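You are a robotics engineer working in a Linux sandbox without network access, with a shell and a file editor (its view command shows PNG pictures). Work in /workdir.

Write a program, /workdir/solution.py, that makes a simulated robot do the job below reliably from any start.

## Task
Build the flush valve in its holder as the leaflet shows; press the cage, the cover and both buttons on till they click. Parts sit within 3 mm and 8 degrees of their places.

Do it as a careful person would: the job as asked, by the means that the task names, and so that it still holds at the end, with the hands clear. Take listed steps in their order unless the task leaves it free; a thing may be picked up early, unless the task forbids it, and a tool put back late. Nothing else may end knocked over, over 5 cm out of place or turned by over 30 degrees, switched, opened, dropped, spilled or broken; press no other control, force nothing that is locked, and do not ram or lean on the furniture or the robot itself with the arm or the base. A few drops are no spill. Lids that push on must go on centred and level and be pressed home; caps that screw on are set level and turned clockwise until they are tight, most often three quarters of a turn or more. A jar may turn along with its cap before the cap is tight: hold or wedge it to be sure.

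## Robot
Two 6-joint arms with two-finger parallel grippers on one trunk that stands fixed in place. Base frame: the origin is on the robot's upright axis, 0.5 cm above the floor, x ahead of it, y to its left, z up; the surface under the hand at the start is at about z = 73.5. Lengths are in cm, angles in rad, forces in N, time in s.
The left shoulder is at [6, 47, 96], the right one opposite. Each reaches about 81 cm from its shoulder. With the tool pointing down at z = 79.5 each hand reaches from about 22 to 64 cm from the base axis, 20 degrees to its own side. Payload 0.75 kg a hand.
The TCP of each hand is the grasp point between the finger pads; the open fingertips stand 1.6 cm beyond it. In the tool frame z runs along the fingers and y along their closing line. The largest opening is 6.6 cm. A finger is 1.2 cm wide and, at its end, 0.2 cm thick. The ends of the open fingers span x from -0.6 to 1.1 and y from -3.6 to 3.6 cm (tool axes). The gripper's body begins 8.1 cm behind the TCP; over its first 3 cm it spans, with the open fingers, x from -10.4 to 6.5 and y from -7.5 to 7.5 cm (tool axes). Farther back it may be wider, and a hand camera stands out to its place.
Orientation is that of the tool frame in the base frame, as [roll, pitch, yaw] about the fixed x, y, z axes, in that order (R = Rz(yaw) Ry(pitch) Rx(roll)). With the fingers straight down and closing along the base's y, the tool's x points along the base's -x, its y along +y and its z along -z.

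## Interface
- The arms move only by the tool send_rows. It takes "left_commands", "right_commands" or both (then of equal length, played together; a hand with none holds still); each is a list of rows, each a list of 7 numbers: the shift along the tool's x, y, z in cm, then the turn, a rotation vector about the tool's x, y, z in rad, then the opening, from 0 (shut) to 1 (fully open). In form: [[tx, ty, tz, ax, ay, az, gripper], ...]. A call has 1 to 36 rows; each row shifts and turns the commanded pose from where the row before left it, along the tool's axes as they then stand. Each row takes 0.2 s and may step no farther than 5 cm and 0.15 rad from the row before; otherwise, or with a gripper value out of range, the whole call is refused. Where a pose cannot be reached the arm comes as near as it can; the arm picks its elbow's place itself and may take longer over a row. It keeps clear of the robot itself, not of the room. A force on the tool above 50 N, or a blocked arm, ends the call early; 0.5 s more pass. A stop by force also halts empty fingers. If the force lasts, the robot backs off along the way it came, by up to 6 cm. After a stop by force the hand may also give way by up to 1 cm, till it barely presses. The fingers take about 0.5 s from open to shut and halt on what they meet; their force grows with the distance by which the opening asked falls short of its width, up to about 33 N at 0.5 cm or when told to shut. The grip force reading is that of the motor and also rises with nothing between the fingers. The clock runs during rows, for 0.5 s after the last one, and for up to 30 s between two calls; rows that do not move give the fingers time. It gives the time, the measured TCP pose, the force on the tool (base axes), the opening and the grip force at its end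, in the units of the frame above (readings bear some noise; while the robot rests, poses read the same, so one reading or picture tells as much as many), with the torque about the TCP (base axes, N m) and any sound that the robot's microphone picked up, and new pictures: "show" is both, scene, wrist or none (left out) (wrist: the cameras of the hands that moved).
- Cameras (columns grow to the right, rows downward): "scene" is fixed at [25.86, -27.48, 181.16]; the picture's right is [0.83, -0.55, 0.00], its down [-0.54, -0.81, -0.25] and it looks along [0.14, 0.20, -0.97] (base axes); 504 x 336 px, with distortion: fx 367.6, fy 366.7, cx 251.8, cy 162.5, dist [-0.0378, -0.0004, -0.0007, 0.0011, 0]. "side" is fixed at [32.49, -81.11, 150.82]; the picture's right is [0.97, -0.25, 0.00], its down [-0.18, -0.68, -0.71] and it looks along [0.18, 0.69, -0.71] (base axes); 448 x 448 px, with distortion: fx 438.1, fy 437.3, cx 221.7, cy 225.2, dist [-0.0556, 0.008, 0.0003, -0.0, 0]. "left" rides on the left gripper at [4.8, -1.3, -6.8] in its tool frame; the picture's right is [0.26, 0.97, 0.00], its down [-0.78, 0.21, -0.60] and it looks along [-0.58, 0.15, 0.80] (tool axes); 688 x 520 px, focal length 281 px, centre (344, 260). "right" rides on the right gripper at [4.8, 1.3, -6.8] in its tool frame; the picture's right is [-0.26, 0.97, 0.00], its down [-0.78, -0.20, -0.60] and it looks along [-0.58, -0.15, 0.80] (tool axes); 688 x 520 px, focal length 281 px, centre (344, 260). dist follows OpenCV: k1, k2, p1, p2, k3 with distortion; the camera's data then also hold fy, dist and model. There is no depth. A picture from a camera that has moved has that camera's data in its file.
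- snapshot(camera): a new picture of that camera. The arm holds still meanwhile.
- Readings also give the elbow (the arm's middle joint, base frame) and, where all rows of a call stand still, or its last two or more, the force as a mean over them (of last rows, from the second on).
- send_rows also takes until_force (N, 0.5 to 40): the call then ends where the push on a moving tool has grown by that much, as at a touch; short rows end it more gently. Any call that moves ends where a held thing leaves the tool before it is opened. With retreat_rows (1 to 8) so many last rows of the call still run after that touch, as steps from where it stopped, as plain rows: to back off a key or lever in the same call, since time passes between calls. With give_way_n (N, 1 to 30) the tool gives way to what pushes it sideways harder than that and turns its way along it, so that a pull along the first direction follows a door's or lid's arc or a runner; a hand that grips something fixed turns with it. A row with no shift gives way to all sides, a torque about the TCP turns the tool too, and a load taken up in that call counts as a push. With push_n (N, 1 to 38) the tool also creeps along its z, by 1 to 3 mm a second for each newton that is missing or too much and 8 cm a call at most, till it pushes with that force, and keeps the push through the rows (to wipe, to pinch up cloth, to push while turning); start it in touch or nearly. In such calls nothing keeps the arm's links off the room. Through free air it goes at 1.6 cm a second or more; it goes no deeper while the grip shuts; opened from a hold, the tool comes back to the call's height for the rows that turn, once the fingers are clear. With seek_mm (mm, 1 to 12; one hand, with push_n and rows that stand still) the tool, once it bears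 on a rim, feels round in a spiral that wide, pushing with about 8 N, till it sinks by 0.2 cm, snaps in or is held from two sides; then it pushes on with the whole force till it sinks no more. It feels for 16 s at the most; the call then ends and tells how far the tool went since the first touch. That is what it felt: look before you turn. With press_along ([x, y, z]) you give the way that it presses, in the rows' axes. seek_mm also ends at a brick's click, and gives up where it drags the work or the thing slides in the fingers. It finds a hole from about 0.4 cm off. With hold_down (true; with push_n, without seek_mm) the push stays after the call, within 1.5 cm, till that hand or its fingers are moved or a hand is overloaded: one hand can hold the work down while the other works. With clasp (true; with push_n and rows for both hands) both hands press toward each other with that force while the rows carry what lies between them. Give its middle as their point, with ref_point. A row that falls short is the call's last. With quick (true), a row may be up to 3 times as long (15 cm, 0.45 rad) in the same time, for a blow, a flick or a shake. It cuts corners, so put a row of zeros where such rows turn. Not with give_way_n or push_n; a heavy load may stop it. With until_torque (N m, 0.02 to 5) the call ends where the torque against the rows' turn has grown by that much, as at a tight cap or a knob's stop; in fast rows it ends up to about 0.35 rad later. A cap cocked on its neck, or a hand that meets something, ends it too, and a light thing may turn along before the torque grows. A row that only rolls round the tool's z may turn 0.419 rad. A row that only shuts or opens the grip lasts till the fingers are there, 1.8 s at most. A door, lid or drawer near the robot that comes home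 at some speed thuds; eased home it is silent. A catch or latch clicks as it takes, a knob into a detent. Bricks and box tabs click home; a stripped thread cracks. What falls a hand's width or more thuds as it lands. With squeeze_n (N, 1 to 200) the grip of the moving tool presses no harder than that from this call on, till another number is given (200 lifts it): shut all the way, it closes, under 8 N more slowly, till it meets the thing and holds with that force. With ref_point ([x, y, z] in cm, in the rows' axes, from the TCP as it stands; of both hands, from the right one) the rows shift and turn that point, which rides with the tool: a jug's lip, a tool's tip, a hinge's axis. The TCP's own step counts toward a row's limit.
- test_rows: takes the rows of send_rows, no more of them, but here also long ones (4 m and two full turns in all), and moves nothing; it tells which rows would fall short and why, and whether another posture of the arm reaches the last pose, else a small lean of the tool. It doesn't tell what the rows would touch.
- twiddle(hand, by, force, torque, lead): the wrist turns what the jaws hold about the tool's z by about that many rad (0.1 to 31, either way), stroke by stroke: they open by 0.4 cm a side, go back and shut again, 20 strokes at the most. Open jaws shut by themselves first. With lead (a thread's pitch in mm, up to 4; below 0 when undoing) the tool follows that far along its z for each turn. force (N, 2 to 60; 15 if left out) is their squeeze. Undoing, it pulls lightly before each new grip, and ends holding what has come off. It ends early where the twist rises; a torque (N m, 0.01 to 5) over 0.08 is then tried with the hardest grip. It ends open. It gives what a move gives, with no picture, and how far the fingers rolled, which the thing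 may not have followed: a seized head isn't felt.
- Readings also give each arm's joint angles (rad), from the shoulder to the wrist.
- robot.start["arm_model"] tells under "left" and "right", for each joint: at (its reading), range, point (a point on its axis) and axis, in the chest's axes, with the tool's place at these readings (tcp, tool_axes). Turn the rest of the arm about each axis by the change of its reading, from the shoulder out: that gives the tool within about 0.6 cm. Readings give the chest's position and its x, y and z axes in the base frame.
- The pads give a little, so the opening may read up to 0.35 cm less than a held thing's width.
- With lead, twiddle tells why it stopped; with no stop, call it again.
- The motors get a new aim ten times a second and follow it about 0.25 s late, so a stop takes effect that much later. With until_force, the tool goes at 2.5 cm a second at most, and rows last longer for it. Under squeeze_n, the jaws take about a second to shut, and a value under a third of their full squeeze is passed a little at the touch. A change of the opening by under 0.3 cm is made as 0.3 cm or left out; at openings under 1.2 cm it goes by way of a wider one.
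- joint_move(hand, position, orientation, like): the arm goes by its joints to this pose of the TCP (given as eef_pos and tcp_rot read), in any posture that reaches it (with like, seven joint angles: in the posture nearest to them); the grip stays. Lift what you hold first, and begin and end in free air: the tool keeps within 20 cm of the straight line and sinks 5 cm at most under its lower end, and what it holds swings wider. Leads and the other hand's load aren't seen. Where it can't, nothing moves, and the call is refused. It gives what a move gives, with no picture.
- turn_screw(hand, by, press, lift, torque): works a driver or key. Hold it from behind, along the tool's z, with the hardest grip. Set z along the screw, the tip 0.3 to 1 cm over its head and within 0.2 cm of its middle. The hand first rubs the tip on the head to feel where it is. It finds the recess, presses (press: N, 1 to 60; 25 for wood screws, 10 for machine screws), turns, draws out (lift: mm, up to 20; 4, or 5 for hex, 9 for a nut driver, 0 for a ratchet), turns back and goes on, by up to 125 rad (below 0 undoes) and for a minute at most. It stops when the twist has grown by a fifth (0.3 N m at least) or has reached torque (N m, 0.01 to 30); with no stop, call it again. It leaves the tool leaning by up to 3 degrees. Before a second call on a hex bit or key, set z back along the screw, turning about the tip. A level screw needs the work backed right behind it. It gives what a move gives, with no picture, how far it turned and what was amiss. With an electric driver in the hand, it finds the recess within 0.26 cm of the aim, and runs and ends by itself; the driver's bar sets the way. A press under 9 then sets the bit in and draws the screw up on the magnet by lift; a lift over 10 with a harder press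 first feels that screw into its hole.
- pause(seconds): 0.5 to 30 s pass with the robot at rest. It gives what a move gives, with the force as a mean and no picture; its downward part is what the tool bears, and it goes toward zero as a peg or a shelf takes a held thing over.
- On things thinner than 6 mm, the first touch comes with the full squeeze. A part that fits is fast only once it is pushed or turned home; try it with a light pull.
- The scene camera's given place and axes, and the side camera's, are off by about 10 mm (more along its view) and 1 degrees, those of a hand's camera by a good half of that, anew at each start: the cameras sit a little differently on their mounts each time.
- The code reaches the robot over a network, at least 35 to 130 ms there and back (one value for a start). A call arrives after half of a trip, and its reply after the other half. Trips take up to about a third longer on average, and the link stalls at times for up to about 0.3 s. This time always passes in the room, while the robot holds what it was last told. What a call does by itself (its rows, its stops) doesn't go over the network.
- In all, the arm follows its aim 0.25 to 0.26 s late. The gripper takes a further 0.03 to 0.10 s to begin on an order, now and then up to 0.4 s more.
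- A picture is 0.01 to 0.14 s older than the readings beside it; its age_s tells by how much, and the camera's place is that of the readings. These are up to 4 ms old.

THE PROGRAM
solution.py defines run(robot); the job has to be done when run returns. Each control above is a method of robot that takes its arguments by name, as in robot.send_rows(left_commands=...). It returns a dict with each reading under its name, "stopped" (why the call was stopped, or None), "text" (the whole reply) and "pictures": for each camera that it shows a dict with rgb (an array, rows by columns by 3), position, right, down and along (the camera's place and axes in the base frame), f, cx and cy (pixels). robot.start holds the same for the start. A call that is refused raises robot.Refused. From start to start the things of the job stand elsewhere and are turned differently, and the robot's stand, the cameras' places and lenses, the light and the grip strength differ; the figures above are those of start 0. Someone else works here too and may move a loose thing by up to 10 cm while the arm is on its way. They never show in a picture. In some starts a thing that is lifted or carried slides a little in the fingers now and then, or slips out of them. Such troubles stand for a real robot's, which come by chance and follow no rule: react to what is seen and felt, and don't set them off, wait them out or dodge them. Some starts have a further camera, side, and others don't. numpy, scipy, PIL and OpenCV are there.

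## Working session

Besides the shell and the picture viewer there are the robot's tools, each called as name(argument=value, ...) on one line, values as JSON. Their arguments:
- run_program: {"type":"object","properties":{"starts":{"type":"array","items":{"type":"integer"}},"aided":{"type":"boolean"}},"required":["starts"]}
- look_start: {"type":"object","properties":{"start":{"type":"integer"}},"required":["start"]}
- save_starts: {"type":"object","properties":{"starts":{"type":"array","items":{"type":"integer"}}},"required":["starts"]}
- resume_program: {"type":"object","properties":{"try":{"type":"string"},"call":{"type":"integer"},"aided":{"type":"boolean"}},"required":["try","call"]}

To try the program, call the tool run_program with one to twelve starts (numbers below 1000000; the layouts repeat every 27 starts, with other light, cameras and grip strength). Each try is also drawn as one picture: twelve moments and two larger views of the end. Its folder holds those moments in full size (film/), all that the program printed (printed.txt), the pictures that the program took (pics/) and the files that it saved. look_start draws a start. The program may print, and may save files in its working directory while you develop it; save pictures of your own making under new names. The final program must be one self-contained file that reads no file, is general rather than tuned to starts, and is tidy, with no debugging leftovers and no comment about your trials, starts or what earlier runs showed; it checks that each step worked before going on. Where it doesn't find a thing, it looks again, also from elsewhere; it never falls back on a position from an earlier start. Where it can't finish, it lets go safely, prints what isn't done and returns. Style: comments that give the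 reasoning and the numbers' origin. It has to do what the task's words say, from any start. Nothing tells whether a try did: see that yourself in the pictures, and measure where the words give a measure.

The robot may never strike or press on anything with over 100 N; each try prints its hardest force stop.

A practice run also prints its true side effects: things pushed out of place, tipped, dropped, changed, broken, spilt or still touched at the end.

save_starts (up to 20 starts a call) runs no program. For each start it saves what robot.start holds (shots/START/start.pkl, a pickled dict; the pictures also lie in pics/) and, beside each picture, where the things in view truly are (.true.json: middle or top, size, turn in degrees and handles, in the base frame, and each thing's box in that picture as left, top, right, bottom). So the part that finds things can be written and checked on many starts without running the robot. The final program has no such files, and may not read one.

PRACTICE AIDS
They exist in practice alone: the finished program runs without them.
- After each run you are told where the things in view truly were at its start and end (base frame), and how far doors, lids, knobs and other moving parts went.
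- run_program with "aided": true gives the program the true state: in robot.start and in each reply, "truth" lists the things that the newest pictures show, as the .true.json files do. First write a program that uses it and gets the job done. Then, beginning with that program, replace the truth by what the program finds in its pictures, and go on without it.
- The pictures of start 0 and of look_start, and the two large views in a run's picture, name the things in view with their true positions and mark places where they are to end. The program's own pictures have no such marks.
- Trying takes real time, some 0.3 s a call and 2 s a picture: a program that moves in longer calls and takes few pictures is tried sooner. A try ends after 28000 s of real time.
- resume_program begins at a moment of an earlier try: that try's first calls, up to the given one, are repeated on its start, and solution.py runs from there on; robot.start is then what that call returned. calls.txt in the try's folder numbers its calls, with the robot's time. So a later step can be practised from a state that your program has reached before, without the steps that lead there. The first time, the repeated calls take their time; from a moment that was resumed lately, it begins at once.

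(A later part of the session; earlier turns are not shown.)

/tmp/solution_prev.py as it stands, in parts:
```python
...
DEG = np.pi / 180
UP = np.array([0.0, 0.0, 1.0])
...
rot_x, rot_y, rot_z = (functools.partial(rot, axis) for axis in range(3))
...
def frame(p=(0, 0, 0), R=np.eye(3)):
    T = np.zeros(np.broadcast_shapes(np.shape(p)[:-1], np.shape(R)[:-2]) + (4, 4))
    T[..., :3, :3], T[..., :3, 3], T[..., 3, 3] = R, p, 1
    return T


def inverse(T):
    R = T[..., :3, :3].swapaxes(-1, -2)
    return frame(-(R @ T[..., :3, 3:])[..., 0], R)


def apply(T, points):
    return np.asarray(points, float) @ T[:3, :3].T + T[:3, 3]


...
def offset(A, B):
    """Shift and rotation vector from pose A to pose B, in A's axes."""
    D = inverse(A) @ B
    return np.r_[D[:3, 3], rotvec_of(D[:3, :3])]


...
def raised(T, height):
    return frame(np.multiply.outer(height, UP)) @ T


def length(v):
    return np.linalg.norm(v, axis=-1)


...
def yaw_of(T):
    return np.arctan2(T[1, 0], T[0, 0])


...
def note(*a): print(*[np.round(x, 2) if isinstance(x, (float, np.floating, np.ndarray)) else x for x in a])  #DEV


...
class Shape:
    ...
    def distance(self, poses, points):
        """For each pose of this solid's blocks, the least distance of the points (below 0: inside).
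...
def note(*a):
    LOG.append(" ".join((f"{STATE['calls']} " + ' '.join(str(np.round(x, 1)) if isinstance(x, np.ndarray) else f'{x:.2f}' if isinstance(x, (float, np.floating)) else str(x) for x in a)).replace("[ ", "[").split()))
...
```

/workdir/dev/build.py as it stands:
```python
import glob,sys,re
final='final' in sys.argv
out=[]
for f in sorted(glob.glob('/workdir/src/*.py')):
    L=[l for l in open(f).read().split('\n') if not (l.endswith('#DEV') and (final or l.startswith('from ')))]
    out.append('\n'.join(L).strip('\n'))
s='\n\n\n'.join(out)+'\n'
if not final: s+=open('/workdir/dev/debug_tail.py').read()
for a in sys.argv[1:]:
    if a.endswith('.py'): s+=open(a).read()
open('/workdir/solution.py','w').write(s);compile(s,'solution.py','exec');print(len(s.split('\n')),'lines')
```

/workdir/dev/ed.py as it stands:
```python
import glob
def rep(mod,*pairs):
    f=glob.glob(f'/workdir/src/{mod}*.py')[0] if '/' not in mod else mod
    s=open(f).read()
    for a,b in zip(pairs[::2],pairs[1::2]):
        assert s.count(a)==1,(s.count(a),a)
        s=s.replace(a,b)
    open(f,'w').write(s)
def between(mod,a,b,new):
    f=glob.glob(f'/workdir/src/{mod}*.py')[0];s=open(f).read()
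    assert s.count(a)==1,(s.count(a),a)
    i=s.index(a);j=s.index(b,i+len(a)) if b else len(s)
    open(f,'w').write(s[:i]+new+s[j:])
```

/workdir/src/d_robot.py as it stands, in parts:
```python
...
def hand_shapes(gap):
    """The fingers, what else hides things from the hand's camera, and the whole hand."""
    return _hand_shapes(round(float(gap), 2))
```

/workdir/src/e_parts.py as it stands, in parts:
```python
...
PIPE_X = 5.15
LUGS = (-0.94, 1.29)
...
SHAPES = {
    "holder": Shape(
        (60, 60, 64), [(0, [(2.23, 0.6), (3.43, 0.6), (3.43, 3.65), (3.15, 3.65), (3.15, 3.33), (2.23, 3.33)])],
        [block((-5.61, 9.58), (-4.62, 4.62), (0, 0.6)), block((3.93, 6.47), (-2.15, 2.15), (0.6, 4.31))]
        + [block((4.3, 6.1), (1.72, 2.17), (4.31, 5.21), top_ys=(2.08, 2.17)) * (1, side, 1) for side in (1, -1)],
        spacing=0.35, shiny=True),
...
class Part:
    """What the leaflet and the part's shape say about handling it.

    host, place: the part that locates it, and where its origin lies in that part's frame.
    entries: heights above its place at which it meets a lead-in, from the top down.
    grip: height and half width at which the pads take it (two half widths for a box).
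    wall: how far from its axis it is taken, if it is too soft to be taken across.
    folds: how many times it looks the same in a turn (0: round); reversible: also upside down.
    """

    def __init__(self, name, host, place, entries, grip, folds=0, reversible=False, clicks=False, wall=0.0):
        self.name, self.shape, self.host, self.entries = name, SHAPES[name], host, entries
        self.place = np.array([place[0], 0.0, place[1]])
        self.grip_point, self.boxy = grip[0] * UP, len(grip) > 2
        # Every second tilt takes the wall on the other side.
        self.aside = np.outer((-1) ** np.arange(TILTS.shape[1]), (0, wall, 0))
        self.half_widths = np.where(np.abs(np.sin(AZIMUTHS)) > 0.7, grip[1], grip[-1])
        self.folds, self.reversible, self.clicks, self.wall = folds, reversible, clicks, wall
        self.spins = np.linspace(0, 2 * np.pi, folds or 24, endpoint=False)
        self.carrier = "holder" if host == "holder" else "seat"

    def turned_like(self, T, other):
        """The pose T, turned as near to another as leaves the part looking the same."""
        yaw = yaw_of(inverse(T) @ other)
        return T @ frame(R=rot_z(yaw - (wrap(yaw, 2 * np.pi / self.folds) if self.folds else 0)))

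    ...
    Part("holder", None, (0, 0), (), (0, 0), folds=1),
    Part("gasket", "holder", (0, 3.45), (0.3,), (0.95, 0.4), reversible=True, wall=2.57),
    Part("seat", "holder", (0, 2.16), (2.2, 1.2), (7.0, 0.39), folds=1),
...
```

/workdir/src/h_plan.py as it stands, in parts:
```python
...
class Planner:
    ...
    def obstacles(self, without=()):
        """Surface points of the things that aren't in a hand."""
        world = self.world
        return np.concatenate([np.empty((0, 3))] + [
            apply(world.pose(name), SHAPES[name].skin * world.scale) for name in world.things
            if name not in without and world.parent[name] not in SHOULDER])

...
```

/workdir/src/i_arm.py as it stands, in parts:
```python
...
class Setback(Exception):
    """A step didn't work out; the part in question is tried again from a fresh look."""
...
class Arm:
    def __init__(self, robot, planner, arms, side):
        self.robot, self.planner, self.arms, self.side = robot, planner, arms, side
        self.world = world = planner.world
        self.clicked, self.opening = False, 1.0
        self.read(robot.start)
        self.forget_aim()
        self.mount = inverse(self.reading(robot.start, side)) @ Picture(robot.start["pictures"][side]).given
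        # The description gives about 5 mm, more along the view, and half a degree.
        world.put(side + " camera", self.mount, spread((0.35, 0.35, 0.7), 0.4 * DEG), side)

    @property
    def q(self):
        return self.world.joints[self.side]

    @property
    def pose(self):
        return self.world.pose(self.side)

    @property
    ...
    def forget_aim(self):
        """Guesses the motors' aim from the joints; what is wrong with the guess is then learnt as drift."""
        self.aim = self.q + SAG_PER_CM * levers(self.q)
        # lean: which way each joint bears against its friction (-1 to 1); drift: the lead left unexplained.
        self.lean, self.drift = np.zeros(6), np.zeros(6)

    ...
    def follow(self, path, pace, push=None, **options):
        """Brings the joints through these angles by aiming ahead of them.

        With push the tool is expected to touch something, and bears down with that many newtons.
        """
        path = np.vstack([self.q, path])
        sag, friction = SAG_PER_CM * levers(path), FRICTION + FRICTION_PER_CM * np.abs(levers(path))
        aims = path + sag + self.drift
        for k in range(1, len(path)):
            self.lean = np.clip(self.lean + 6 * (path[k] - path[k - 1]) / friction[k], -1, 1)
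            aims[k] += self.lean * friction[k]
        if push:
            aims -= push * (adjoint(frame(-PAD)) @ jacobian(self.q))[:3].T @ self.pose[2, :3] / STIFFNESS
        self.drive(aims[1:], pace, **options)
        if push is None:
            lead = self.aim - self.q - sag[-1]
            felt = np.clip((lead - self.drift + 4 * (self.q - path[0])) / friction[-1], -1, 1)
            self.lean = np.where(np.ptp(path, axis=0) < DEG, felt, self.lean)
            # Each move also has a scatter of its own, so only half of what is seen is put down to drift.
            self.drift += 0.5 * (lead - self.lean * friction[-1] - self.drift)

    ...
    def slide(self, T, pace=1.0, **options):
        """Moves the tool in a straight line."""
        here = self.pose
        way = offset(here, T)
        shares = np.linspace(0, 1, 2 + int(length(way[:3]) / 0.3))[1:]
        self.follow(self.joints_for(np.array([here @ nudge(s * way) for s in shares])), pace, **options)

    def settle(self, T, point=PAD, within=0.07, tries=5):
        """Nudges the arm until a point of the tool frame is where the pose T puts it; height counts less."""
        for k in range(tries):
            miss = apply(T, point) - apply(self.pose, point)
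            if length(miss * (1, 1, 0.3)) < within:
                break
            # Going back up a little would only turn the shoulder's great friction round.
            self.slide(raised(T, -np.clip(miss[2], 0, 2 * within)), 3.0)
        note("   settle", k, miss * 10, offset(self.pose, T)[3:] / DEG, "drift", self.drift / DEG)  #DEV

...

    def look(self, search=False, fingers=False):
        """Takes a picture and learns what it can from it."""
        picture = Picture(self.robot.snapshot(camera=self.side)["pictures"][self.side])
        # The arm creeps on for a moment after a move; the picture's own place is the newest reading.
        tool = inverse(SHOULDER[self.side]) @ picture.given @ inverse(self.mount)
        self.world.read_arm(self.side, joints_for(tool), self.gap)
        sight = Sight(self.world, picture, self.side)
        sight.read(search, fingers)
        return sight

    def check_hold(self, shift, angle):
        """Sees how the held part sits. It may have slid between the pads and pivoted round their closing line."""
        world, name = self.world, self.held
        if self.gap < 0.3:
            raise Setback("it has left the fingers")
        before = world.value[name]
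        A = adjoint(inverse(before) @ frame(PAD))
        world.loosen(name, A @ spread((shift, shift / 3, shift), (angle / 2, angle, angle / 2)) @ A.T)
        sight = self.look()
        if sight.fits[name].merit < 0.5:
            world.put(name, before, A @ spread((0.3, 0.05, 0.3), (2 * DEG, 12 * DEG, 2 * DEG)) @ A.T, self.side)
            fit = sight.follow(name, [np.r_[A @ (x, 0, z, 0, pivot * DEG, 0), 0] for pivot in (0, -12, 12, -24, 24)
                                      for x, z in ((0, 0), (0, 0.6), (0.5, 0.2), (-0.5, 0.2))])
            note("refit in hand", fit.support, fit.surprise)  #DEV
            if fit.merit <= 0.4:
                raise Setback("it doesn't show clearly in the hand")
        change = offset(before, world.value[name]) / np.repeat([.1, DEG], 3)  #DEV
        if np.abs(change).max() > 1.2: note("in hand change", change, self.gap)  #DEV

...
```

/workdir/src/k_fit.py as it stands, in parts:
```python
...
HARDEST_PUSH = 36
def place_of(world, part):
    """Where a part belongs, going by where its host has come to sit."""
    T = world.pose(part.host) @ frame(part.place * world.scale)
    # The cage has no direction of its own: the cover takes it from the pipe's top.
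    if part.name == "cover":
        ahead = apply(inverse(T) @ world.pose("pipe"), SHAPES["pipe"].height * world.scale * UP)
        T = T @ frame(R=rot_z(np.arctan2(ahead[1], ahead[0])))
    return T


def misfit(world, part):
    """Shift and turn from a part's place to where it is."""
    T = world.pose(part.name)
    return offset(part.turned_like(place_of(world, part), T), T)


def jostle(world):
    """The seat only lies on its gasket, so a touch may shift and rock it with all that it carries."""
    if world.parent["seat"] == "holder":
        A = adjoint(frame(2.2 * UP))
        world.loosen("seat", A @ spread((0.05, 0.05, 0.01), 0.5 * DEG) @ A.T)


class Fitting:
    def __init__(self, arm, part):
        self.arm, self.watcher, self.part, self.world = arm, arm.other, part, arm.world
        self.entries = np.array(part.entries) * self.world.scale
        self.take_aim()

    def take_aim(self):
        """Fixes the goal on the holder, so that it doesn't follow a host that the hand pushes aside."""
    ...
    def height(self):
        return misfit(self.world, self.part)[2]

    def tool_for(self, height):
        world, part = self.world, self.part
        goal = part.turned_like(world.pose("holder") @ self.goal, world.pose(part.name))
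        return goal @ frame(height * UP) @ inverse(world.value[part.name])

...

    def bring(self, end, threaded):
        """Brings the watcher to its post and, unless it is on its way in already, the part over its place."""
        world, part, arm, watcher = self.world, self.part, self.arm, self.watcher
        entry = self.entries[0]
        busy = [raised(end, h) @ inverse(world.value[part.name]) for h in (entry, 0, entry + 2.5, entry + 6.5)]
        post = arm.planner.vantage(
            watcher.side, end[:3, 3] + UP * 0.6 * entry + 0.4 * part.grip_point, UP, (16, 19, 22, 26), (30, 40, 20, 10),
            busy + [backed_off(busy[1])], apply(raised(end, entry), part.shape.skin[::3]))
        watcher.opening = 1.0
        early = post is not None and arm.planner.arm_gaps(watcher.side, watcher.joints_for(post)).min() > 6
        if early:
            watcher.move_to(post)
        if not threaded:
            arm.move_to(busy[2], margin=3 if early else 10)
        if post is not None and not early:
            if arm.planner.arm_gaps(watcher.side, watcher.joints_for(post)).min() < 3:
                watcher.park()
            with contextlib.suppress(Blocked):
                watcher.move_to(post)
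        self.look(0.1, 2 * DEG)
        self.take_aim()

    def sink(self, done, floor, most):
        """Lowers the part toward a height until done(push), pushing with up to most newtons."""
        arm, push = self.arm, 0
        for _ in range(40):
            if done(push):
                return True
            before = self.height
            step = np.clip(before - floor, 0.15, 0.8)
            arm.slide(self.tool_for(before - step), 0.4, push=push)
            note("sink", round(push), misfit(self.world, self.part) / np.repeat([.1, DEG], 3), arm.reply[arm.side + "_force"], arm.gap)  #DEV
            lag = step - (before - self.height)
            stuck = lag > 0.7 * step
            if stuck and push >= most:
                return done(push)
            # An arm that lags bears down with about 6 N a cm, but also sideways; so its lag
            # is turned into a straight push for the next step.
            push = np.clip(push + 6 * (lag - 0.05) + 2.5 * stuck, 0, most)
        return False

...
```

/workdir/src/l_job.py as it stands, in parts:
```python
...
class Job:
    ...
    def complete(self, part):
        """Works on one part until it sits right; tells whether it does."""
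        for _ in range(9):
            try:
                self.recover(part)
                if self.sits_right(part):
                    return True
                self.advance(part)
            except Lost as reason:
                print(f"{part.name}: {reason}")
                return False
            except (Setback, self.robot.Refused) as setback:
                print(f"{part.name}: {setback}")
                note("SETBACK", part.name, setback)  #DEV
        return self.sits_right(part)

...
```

View /tmp/f_cove.png

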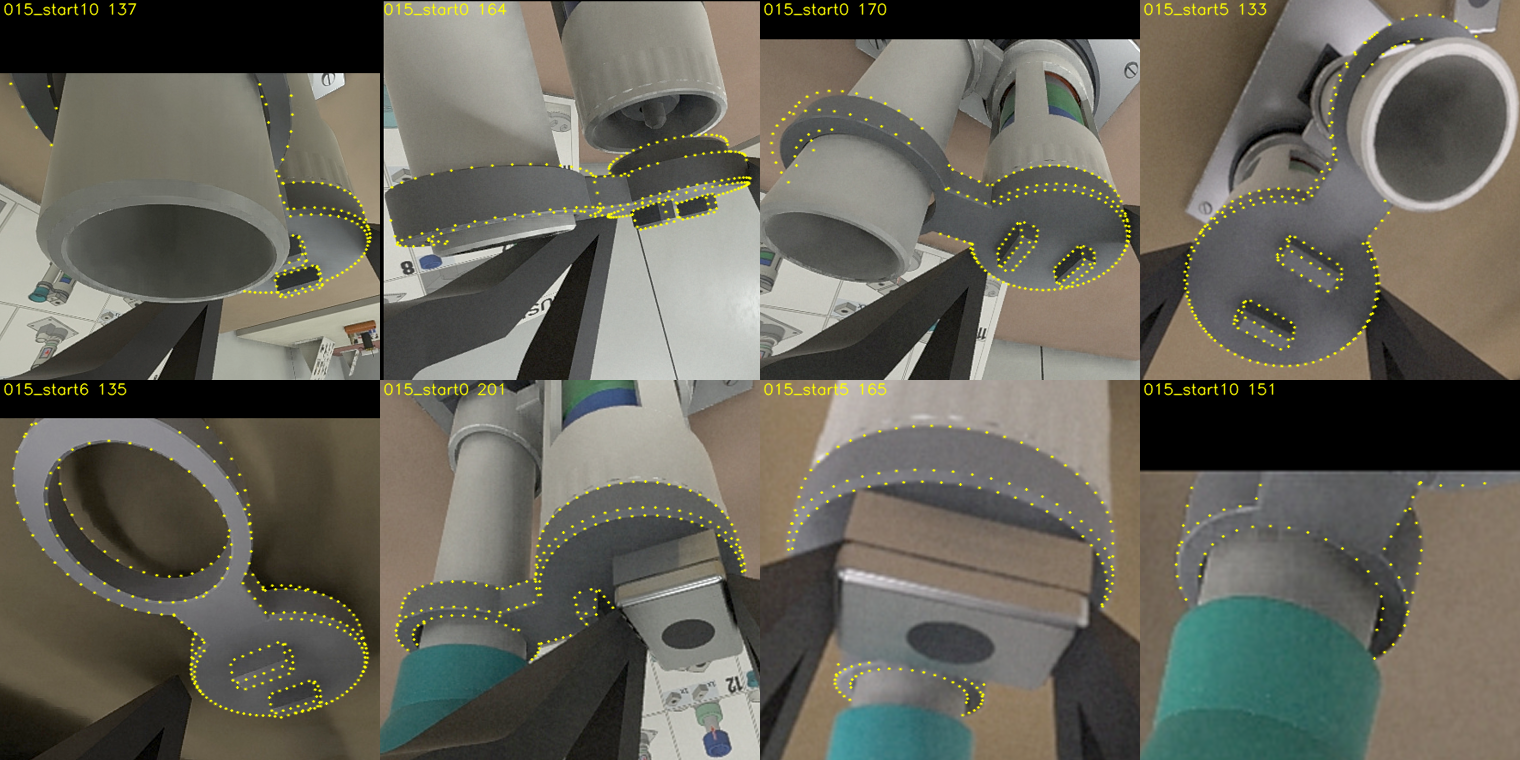

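```bash
cd /workdir && cat > dev/tr <<'E'
#!/usr/bin/env python3
# tr RUNGLOB PART : compact trace of a part's fitting
import sys,glob,re
for f in sorted(glob.glob(f'/workdir/runs/{sys.argv[1]}/log.txt')):
    on=False;o=[]
    for l in open(f):
        w=re.sub(r'[\[\],]',' ',l).split()
        if len(w)<2: continue
        if w[1]=='==': on=w[2].startswith(sys.argv[2]); o+=['@'+w[0]]*on
        if not on: continue
        if w[1]=='sink':
            lat=(float(w[3])**2+float(w[4])**2)**.5
            o.append(f"{float(w[5]):.0f}"+(f"p{w[2]}" if int(w[2])>2 else '')+(f"~{lat:.0f}" if lat>2 else ''))
        elif w[1]=='error': o.append(f"L({w[8]},{w[9]},{float(w[10]):.0f};{(float(w[11])**2+float(w[12])**2)**.5:.0f}°)")
        elif w[1]=='plan': o.append('plan:'+' '.join(w[-8:]).replace('tilt ','').replace('costs ','').replace('stops ','s'))
        elif w[1] in('SETBACK','!!','placed','refit','moved','top','choose'): o.append(w[0]+':'+' '.join(w[1:])[:60])
    print(f.split('/')[-2][4:],' '.join(o))
E
chmod +x dev/tr; dev/tr '015*' seat | sed -E 's/placed.*//'; dev/tr '015*' pipe| sed -E 's/placed.*//'; dev/tr '015*[02]' seal| sed -E 's/placed.*//'; dev/tr '015_start[256]' cover| sed -E 's/placed.*//'
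```

```text
start0 @55 plan:right 15 s0 0.00 0.00 L(-0.1,-0.3,48;0°) L(-0.,0.,27;0°) 20 20 20p4 L(0.3,1.2,20;0°) L(-0.2,0.1,28;0°) 20 20~2 19p4 L(0.2,0.9,20;0°) 19 11p3~4 L(0.1,-1.9,11;1°) L(-0.1,2.2,21;1°) 6 0 L(-1.,0.4,0;0°) 113:
start10 @46 plan:left 25 s0 0.00 0.00 L(2.3,-0.,51;1°) L(-0.6,-1.1,30;0°) 15~3 L(0.8,-0.3,20;1°) 2~5 0 L(-0.4,-0.8,0;0°) 85:
start2 @46 plan:right 50 s0 0.00 0.00 L(1.4,-0.3,45;0°) L(0.2,1.1,29;0°) 17 14 L(-0.3,1.,20;0°) 19 19p4 L(-0.7,0.9,19;0°) L(-1.1,0.3,16;0°) 9 2 1 1p3 L(-0.6,0.7,1;0°) 105:
start5 @44 plan:left 5 s0 0.00 0.00 L(2.8,-2.6,48;0°) L(-1.5,-0.4,28;0°) 20 14 L(0.3,-1.6,20;0°) 7 1 0 L(-0.2,-0.6,1;0°) 83:
start6 @50 plan:left 35 s0 0.00 0.02 L(3.4,5.,53;1°) L(0.1,0.3,26;0°) 16 12 L(1.2,-0.3,18;0°) 3 1 -0 L(0.6,1.,1;1°) 91:
start0 @336 plan:right 25 s0 0.04 0.30 L(-1.3,1.2,46;1°) L(1.4,1.,31;0°) 20 19 18p4 L(-0.6,-0.1,18;1°) 18 18 18p3 18p6 16p10 L(-1.1,-0.1,16;1°) 15 15p7 14p13 13p14 L(0.3,-0.2,14;1°) 14 14p6~3 14p13~3 10p20~2 3p22 1p22 L(-0.3,-0.1,2;2°) 390:
start10 @262 plan:right 35 s0 0.00 0.31 L(0.5,-1.,48;0°) L(0.5,-0.3,26;0°) 21 19 19p3 19p4 L(0.1,-0.4,18;1°) 17 L(0.,-0.4,17;0°) 16~3 14p7~3 8p13 1p13 L(0.2,0.,1;0°) 302:
start2 @331 plan:right 20 s0 0.00 0.25 L(1.6,-1.,48;1°) L(0.4,-1.5,29;0°) 19 17 17 15p4 15 10p7 2p8 1p8 L(-1.,-0.3,1;2°) 363:
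start5 @280 plan:right 70 s0 0.02 0.39 L(1.6,-5.,47;2°) L(0.3,-1.8,29;0°) 20 17 17 17p4 16 13p7 3p9 2p8 0p9 L(-0.6,0.1,-0;0°) 318:
start6 @290 plan:right 20 s0 0.00 0.24 L(0.2,1.7,45;0°) L(0.3,0.5,26;0°) 19 18 18p4 L(-0.2,-0.9,18;2°) L(1.,0.2,29;0°) 19 19 19p4 L(0.2,-0.3,19;0°) 19 18p4 18p8 16p11 L(-0.1,-0.7,15;0°) 15~2 14p7~3 13p13~3 12p14~3 L(0.,-0.2,12;2°) 13 12p7 12p14 8p21 2p22 1p22 L(0.2,0.2,1;1°) 353:
start0 @113 plan:left 45 s0 0.57 2.56 122:refit in hand 0.51 0.65 125:refit in hand 0.51 0.61 L(-4.2,1.2,119;2°) 129:refit in hand 0.47 0.22 L(0.6,0.4,92;0°) 84 82 78 77 76p6~2 76p13~2 76p14~2 140:refit in hand 0.48 0.24 L(-1.,-0.7,75;0°) 76 76p7~3 75p14 74p20 74p22 149:refit in hand 0.49 0.49 L(-0.7,-0.3,72;1°) 73 73p7 70p14 58p17 53p15 44p16 36p15 34p15 22p21 9p18 1p15 164:refit in hand 0.47 1.56 L(-0.2,0.2,1;5°) 169:
start10 @85 plan:left 30 s0 0.00 2.47 L(2.2,-1.9,113;1°) L(0.4,0.9,93;0°) 84 81 80~3 70p6 62p4 54p4 47p4 40p5 32p5 24p5 18p4 11p5 2p5 -0p5 L(-0.3,0.4,-0;0°) 126:
start2 @105 plan:right -35 s0 3.48 3.30 L(-0.9,0.9,109;1°) L(-0.5,0.9,90;1°) 80~2 79p4 L(1.1,-0.1,80;0°) L(-0.5,-0.1,92;0°) 78 78 77p3 77~3 73p7 67p9 61p10 51p11 43p9 40p9 29p12 22p10 17p10 8p11 0p10 L(0.5,0.4,0;1°) 162:
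start2 @363 plan:right -10 s1 0.00 4.03 370:SETBACK cover it isn't between the fingers plan:right 30 s0 0.25 2.93 383:refit in hand 0.50 0.62 L(0.9,1.,60;1°) L(0.3,-0.5,32;0°) 29 26 22p4 398:refit in hand 0.46 1.73 L(3.2,0.3,13;20°) 5 2 2 2p4 2p8 2p12 410:!! {'heard': 'snap'} 1p14 L(-0.4,0.2,1;1°) 417:
start5 @318 plan:left -5 s0 0.48 2.60 L(-0.2,-0.4,58;2°) L(-1.2,0.8,37;0°) 22~2 L(-0.8,0.,14;0°) 3 3 3p3 2p4 L(-0.2,-0.6,2;1°) L(0.,-0.6,2;1°) 3 3p5 2p9 2p13 2p14 L(0.1,-0.2,2;1°) 3 2p4 2p9 2p13 2p17 2p20 371:!! {'heard': 'snap'} 1p22 L(-0.4,-0.4,1;1°) 378:
start6 @353 plan:right 25 s0 0.62 2.16 L(-0.4,4.3,59;1°) L(0.4,0.6,35;0°) 22 379:refit in hand 0.51 0.21 L(-0.,-0.2,13;0°) 4 2 383:!! {'heard': 'snap'} 2 L(-0.2,-0.,2;1°) 390:
```

```bash
cd /workdir && export OMP_NUM_THREADS=1 && for n in cover funnel cage; do dev/py dev/refit.py $n 015 -w >/dev/null; done; cat > /tmp/e.py <<'E'
from ed import *
between('e_parts','    Part("gasket"',None,'''    Part("gasket", "holder", (0, 3.5), (0.3,), (0.95, 0.4), reversible=True, wall=2.57),
    Part("seat", "holder", (0, 2.19), (2.15, 1.15), (7.0, 0.39), folds=1, guide="gasket"),
    Part("seal", "seat", (0, 3.27), (8.4,), (1.15, 0.88)),
    Part("tube", "seat", (0, 3.68), (7.05,), (5.0, 1.08)),
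    Part("green float", "tube", (0, 1.12), (6.15,), (1.3, 2.08), reversible=True),
    Part("blue float", "tube", (0, 3.11), (4.15,), (1.8, 2.08), reversible=True),
    Part("cage", "seat", (0, 2.61), (6.9, 0.7), (7.7, 2.57), folds=4, clicks=True, guide="blue float"),
    Part("pipe", "seat", (PIPE_X, 2.6), (2.07,), (7.5, 1.28), reversible=True),
    Part("cover", "cage", (0, 8.39), (2.87, 0.67), (1.4, 2.65), folds=1, clicks=True, guide="pipe"),
    Part("funnel", "pipe", (0, 10.92), (1.16,), (2.6, 2.08)),
    Part("big button", "cover", (LUGS[0], 1.58), (0.68,), (1.0, 1.17, 1.67), folds=2, clicks=True),
    Part("small button", "cover", (LUGS[1], 1.58), (0.68,), (1.0, 0.73, 1.67), folds=2, clicks=True))}
''')
rep('e_parts','''clicks=False, wall=0.0):''','''clicks=False,
                 wall=0.0, guide=None):''','''        self.spins =''','''        # The point that has to meet the guide's axis.
        self.guide, self.nose = guide, np.array([PIPE_X * (guide == "pipe"), 0, 0])
        self.spins =''','''    grip: height''','''    guide: the part that it meets first, if that one may stand a little off its host's axis.
    grip: height''')
between('k_fit','    # The cage has no direction','def misfit','''    if part.host == "cage":
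        # The cage has no direction of its own.
        T = T @ frame(R=rot_z(yaw_of(inverse(T) @ world.pose("seat"))))
    return T


''')
between('k_fit','        self.take_aim()\n\n    def take_aim','    @property','''        self.hold = self.world.value[part.name]
        self.take_aim()

    def take_aim(self, guide=None):
        """Fixes the goal on the holder, so that it doesn't follow a host that the hand pushes aside."""
        world = self.world
        goal = place_of(world, self.part)
        self.nose = self.part.nose * world.scale * bool(guide)
        if guide:
            top = apply(inverse(goal) @ world.pose(guide), SHAPES[guide].height * world.scale * UP)
            goal = goal @ frame((top - self.nose) * (1, 1, 0))
        self.goal = inverse(world.pose("holder")) @ goal

    @property
    def error(self):
        """Shift of the part's nose and turn of the part, from the goal."""
        T = self.world.pose(self.part.name)
        goal = self.part.turned_like(self.world.pose("holder") @ self.goal, T)
        return offset(goal @ frame(self.nose), T @ frame(self.nose))

''')
rep('k_fit','''        return misfit(self.world, self.part)[2]''','''        return self.error[2]''',
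'''misfit(self.world, self.part) / np.repeat([.1, DEG], 3), arm.reply''','''self.error / np.repeat([.1, DEG], 3), arm.reply''',
'''        self.look(0.1, 2 * DEG)
        self.take_aim()

    def sink''','''        self.look()

    def sink''')
between('k_fit','    def look(','    def bring(','''    def look(self, shift=0.12, angle=2.5 * DEG):
        """Both cameras see how the part sits in the hand, given about how far it may have slid and pivoted."""
        arm = self.arm
        e0 = self.error  #DEV
        arm.check_hold(shift, angle)
        self.watcher.look()
        note("error", *(e / np.repeat([.1, DEG], 3) for e in (e0, self.error)))  #DEV
        if length(offset(self.hold, self.world.value[self.part.name])[3:]) > 8 * DEG:
            if hand_shapes(arm.gap)[2].distance(self.tool_for(0.8)[None], arm.planner.obstacles())[0] < 0:
                raise Setback("it has turned too far in the fingers")

    def ease_and_look(self):
        self.arm.slide(self.arm.pose, push=0)
        jostle(self.world)
        self.look()

    def square(self, within):
        return length(self.error[:2]) < within and length(self.error[3:]) < 5 * DEG

''')
between('k_fit','    def sink(',None,'''    def sink(self, level, most, push=0):
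        """Lowers the part to a height or a click, pushing with up to most newtons. Gives the last push."""
        arm = self.arm
        for _ in range(40):
            before = self.height
            if before < level or arm.clicked and self.part.clicks:
                break
            step = np.clip(before - max(level - 0.15, -0.1), 0.15, 0.8)
            arm.slide(self.tool_for(before - step), 0.4, push=push)
            note("sink", round(push), self.error / np.repeat([.1, DEG], 3), arm.reply[arm.side + "_force"], arm.gap)  #DEV
            lag = step - (before - self.height)
            stuck = lag > 0.7 * step
            if stuck and push >= most:
                break
            # An arm that lags bears down with about 6 N a cm, but also sideways; so its lag
            # is turned into a straight push for the next step.
            push = np.clip(push + 6 * (lag - 0.05) + 2.5 * stuck, 0, most)
        return push

    def enter(self, entry, guide):
        """Gets the part past one lead-in. The arm scatters by a millimetre, so it may take some tries."""
        arm = self.arm
        inside = max(entry - 0.45, 0.25)
        self.take_aim(guide)
        self.sink(entry + 1, 8)
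        for attempt in range(6):
            if self.height < inside:
                return
            if self.height < entry + 0.2:
                arm.slide(raised(arm.pose, entry + 1.2 - self.height))
                jostle(self.world)
            if self.height > entry + 1:
                arm.slide(self.tool_for(entry + 0.8))
            self.look(0.05, 1.5 * DEG)
            self.take_aim(guide)
            arm.settle(self.tool_for(entry + 0.35), apply(self.world.value[self.part.name], self.nose), 0.1)
            self.sink(inside - 0.07, 4)
            self.ease_and_look()
            # If it is stuck although centred, the fit is a tight one and wants a firm push.
            if self.height > inside and self.square(0.1 + 0.02 * attempt):
                self.sink(inside - 0.12, 14 + 4 * attempt, push=6)
                self.ease_and_look()
        if self.height > inside:
            raise Setback("it doesn't go in")

    def press_home(self):
        """Presses in rounds, each harder, and looks between them: the part may have slid in the fingers."""
        part, arm = self.part, self.arm
        for most in (20, 28, HARDEST_PUSH, HARDEST_PUSH):
            self.take_aim()
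            # Under a hard push the pads and the gasket give by up to 3 mm.
            push = self.sink(-0.35 if part.clicks else 0.12, most)
            if not part.clicks and self.height < 0.12:
                arm.slide(self.tool_for(self.height - 0.15), push=push + 3)
            self.ease_and_look()
            if arm.clicked if part.clicks else self.height < 0.17:
                return
            if not self.square(0.15):
                # Drawn back a little, a jammed part comes free and can be squared up.
                arm.slide(self.tool_for(self.height + 0.4), push=0)

    def run(self, end, threaded):
        self.bring(end, threaded)
        for entry, guide in zip(self.entries, (self.part.guide, None)):
            self.enter(entry, guide)
        self.press_home()
''')
rep('i_arm','''            self.drift += 0.5 * (lead - self.lean * friction[-1] - self.drift)''',
'''            # More than a degree is no drift but a touch, which must not grow into a push.
            self.drift = np.clip((self.drift + lead - self.lean * friction[-1]) / 2, -DEG, DEG)''',
'''                self.forget_aim()
''','''                self.forget_aim()
                if self.reply["stopped"]:
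                    self.aim = self.q
''','within=0.07, tries=5','within=0.1, tries=4',
'''        if sight.fits[name].merit < 0.5:
''','''        # Where it is hidden from this camera, the other one has to tell.
        if sight.fits[name].merit < 0.45 and sight.fits[name].amount > 30:
''')
rep('l_job','''            except (Setback, self.robot.Refused) as setback:
                print(f"{part.name}: {setback}")
''','''            except Exception as setback:    # Whatever the trouble, a fresh look is the way on.
                print(f"{part.name}: {setback}")
                if not isinstance(setback, Setback): note(traceback.format_exc())  #DEV
''')
E
dev/py /tmp/e.py && python3 dev/build.py && sed -n 38,55p src/e_parts.py
```

```text
2025 lines
                              (0.45, 7.26), (0.45, 1.0), (0.95, 1.0)])]),
    "green float": Shape((45, 120, 60), [(0, ring(1.14, 2.08, 0, 1.98, 0.13))]),
    "blue float": Shape((45, 85, 165), [(0, ring(1.14, 2.08, 0, 2.74, 0.13))]),
    "cage": Shape(
        WHITE, [(0, ring(2.23, 2.58, 0, 1.37)), (0, ring(2.23, 2.58, 6.14, 9.06))],
        [block((2.21, 2.50), (-0.60, 0.60), (1.27, 6.23), yaw=yaw * DEG) for yaw in (45, 135, 225, 315)]),
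    "pipe": Shape(WHITE, [(0, ring(1.08, 1.28, 0, 12.08))]),
    "cover": Shape(
        GREY,
        [(0, [(0, 0), (2.16, 0), (2.16, 0.69), (2.65, 0.69), (2.65, 1.47), (2.56, 1.59), (0, 1.59)]),
         (PIPE_X, ring(1.37, 1.72, 0.81, 1.59))],
        [block((2.30, 3.73), (-0.88, 0.88), (0.81, 1.56))]
        + [block((x - 0.31, x + 0.31), (-0.79, 0.79), (1.59, 2.28), (x - 0.20, x + 0.20), (-0.79, 0.79)) for x in LUGS]),
    "funnel": Shape((35, 135, 130), [(0, [(1.40, 0), (1.56, 0), (1.56, 1.44), (2.07, 2.75), (1.81, 2.75),
                                          (1.29, 1.40), (1.08, 1.40), (1.08, 1.18), (1.40, 1.18)])]),
    "big button": button(1.17, 0.63),
    "small button": button(0.73, 0.31),
}
```

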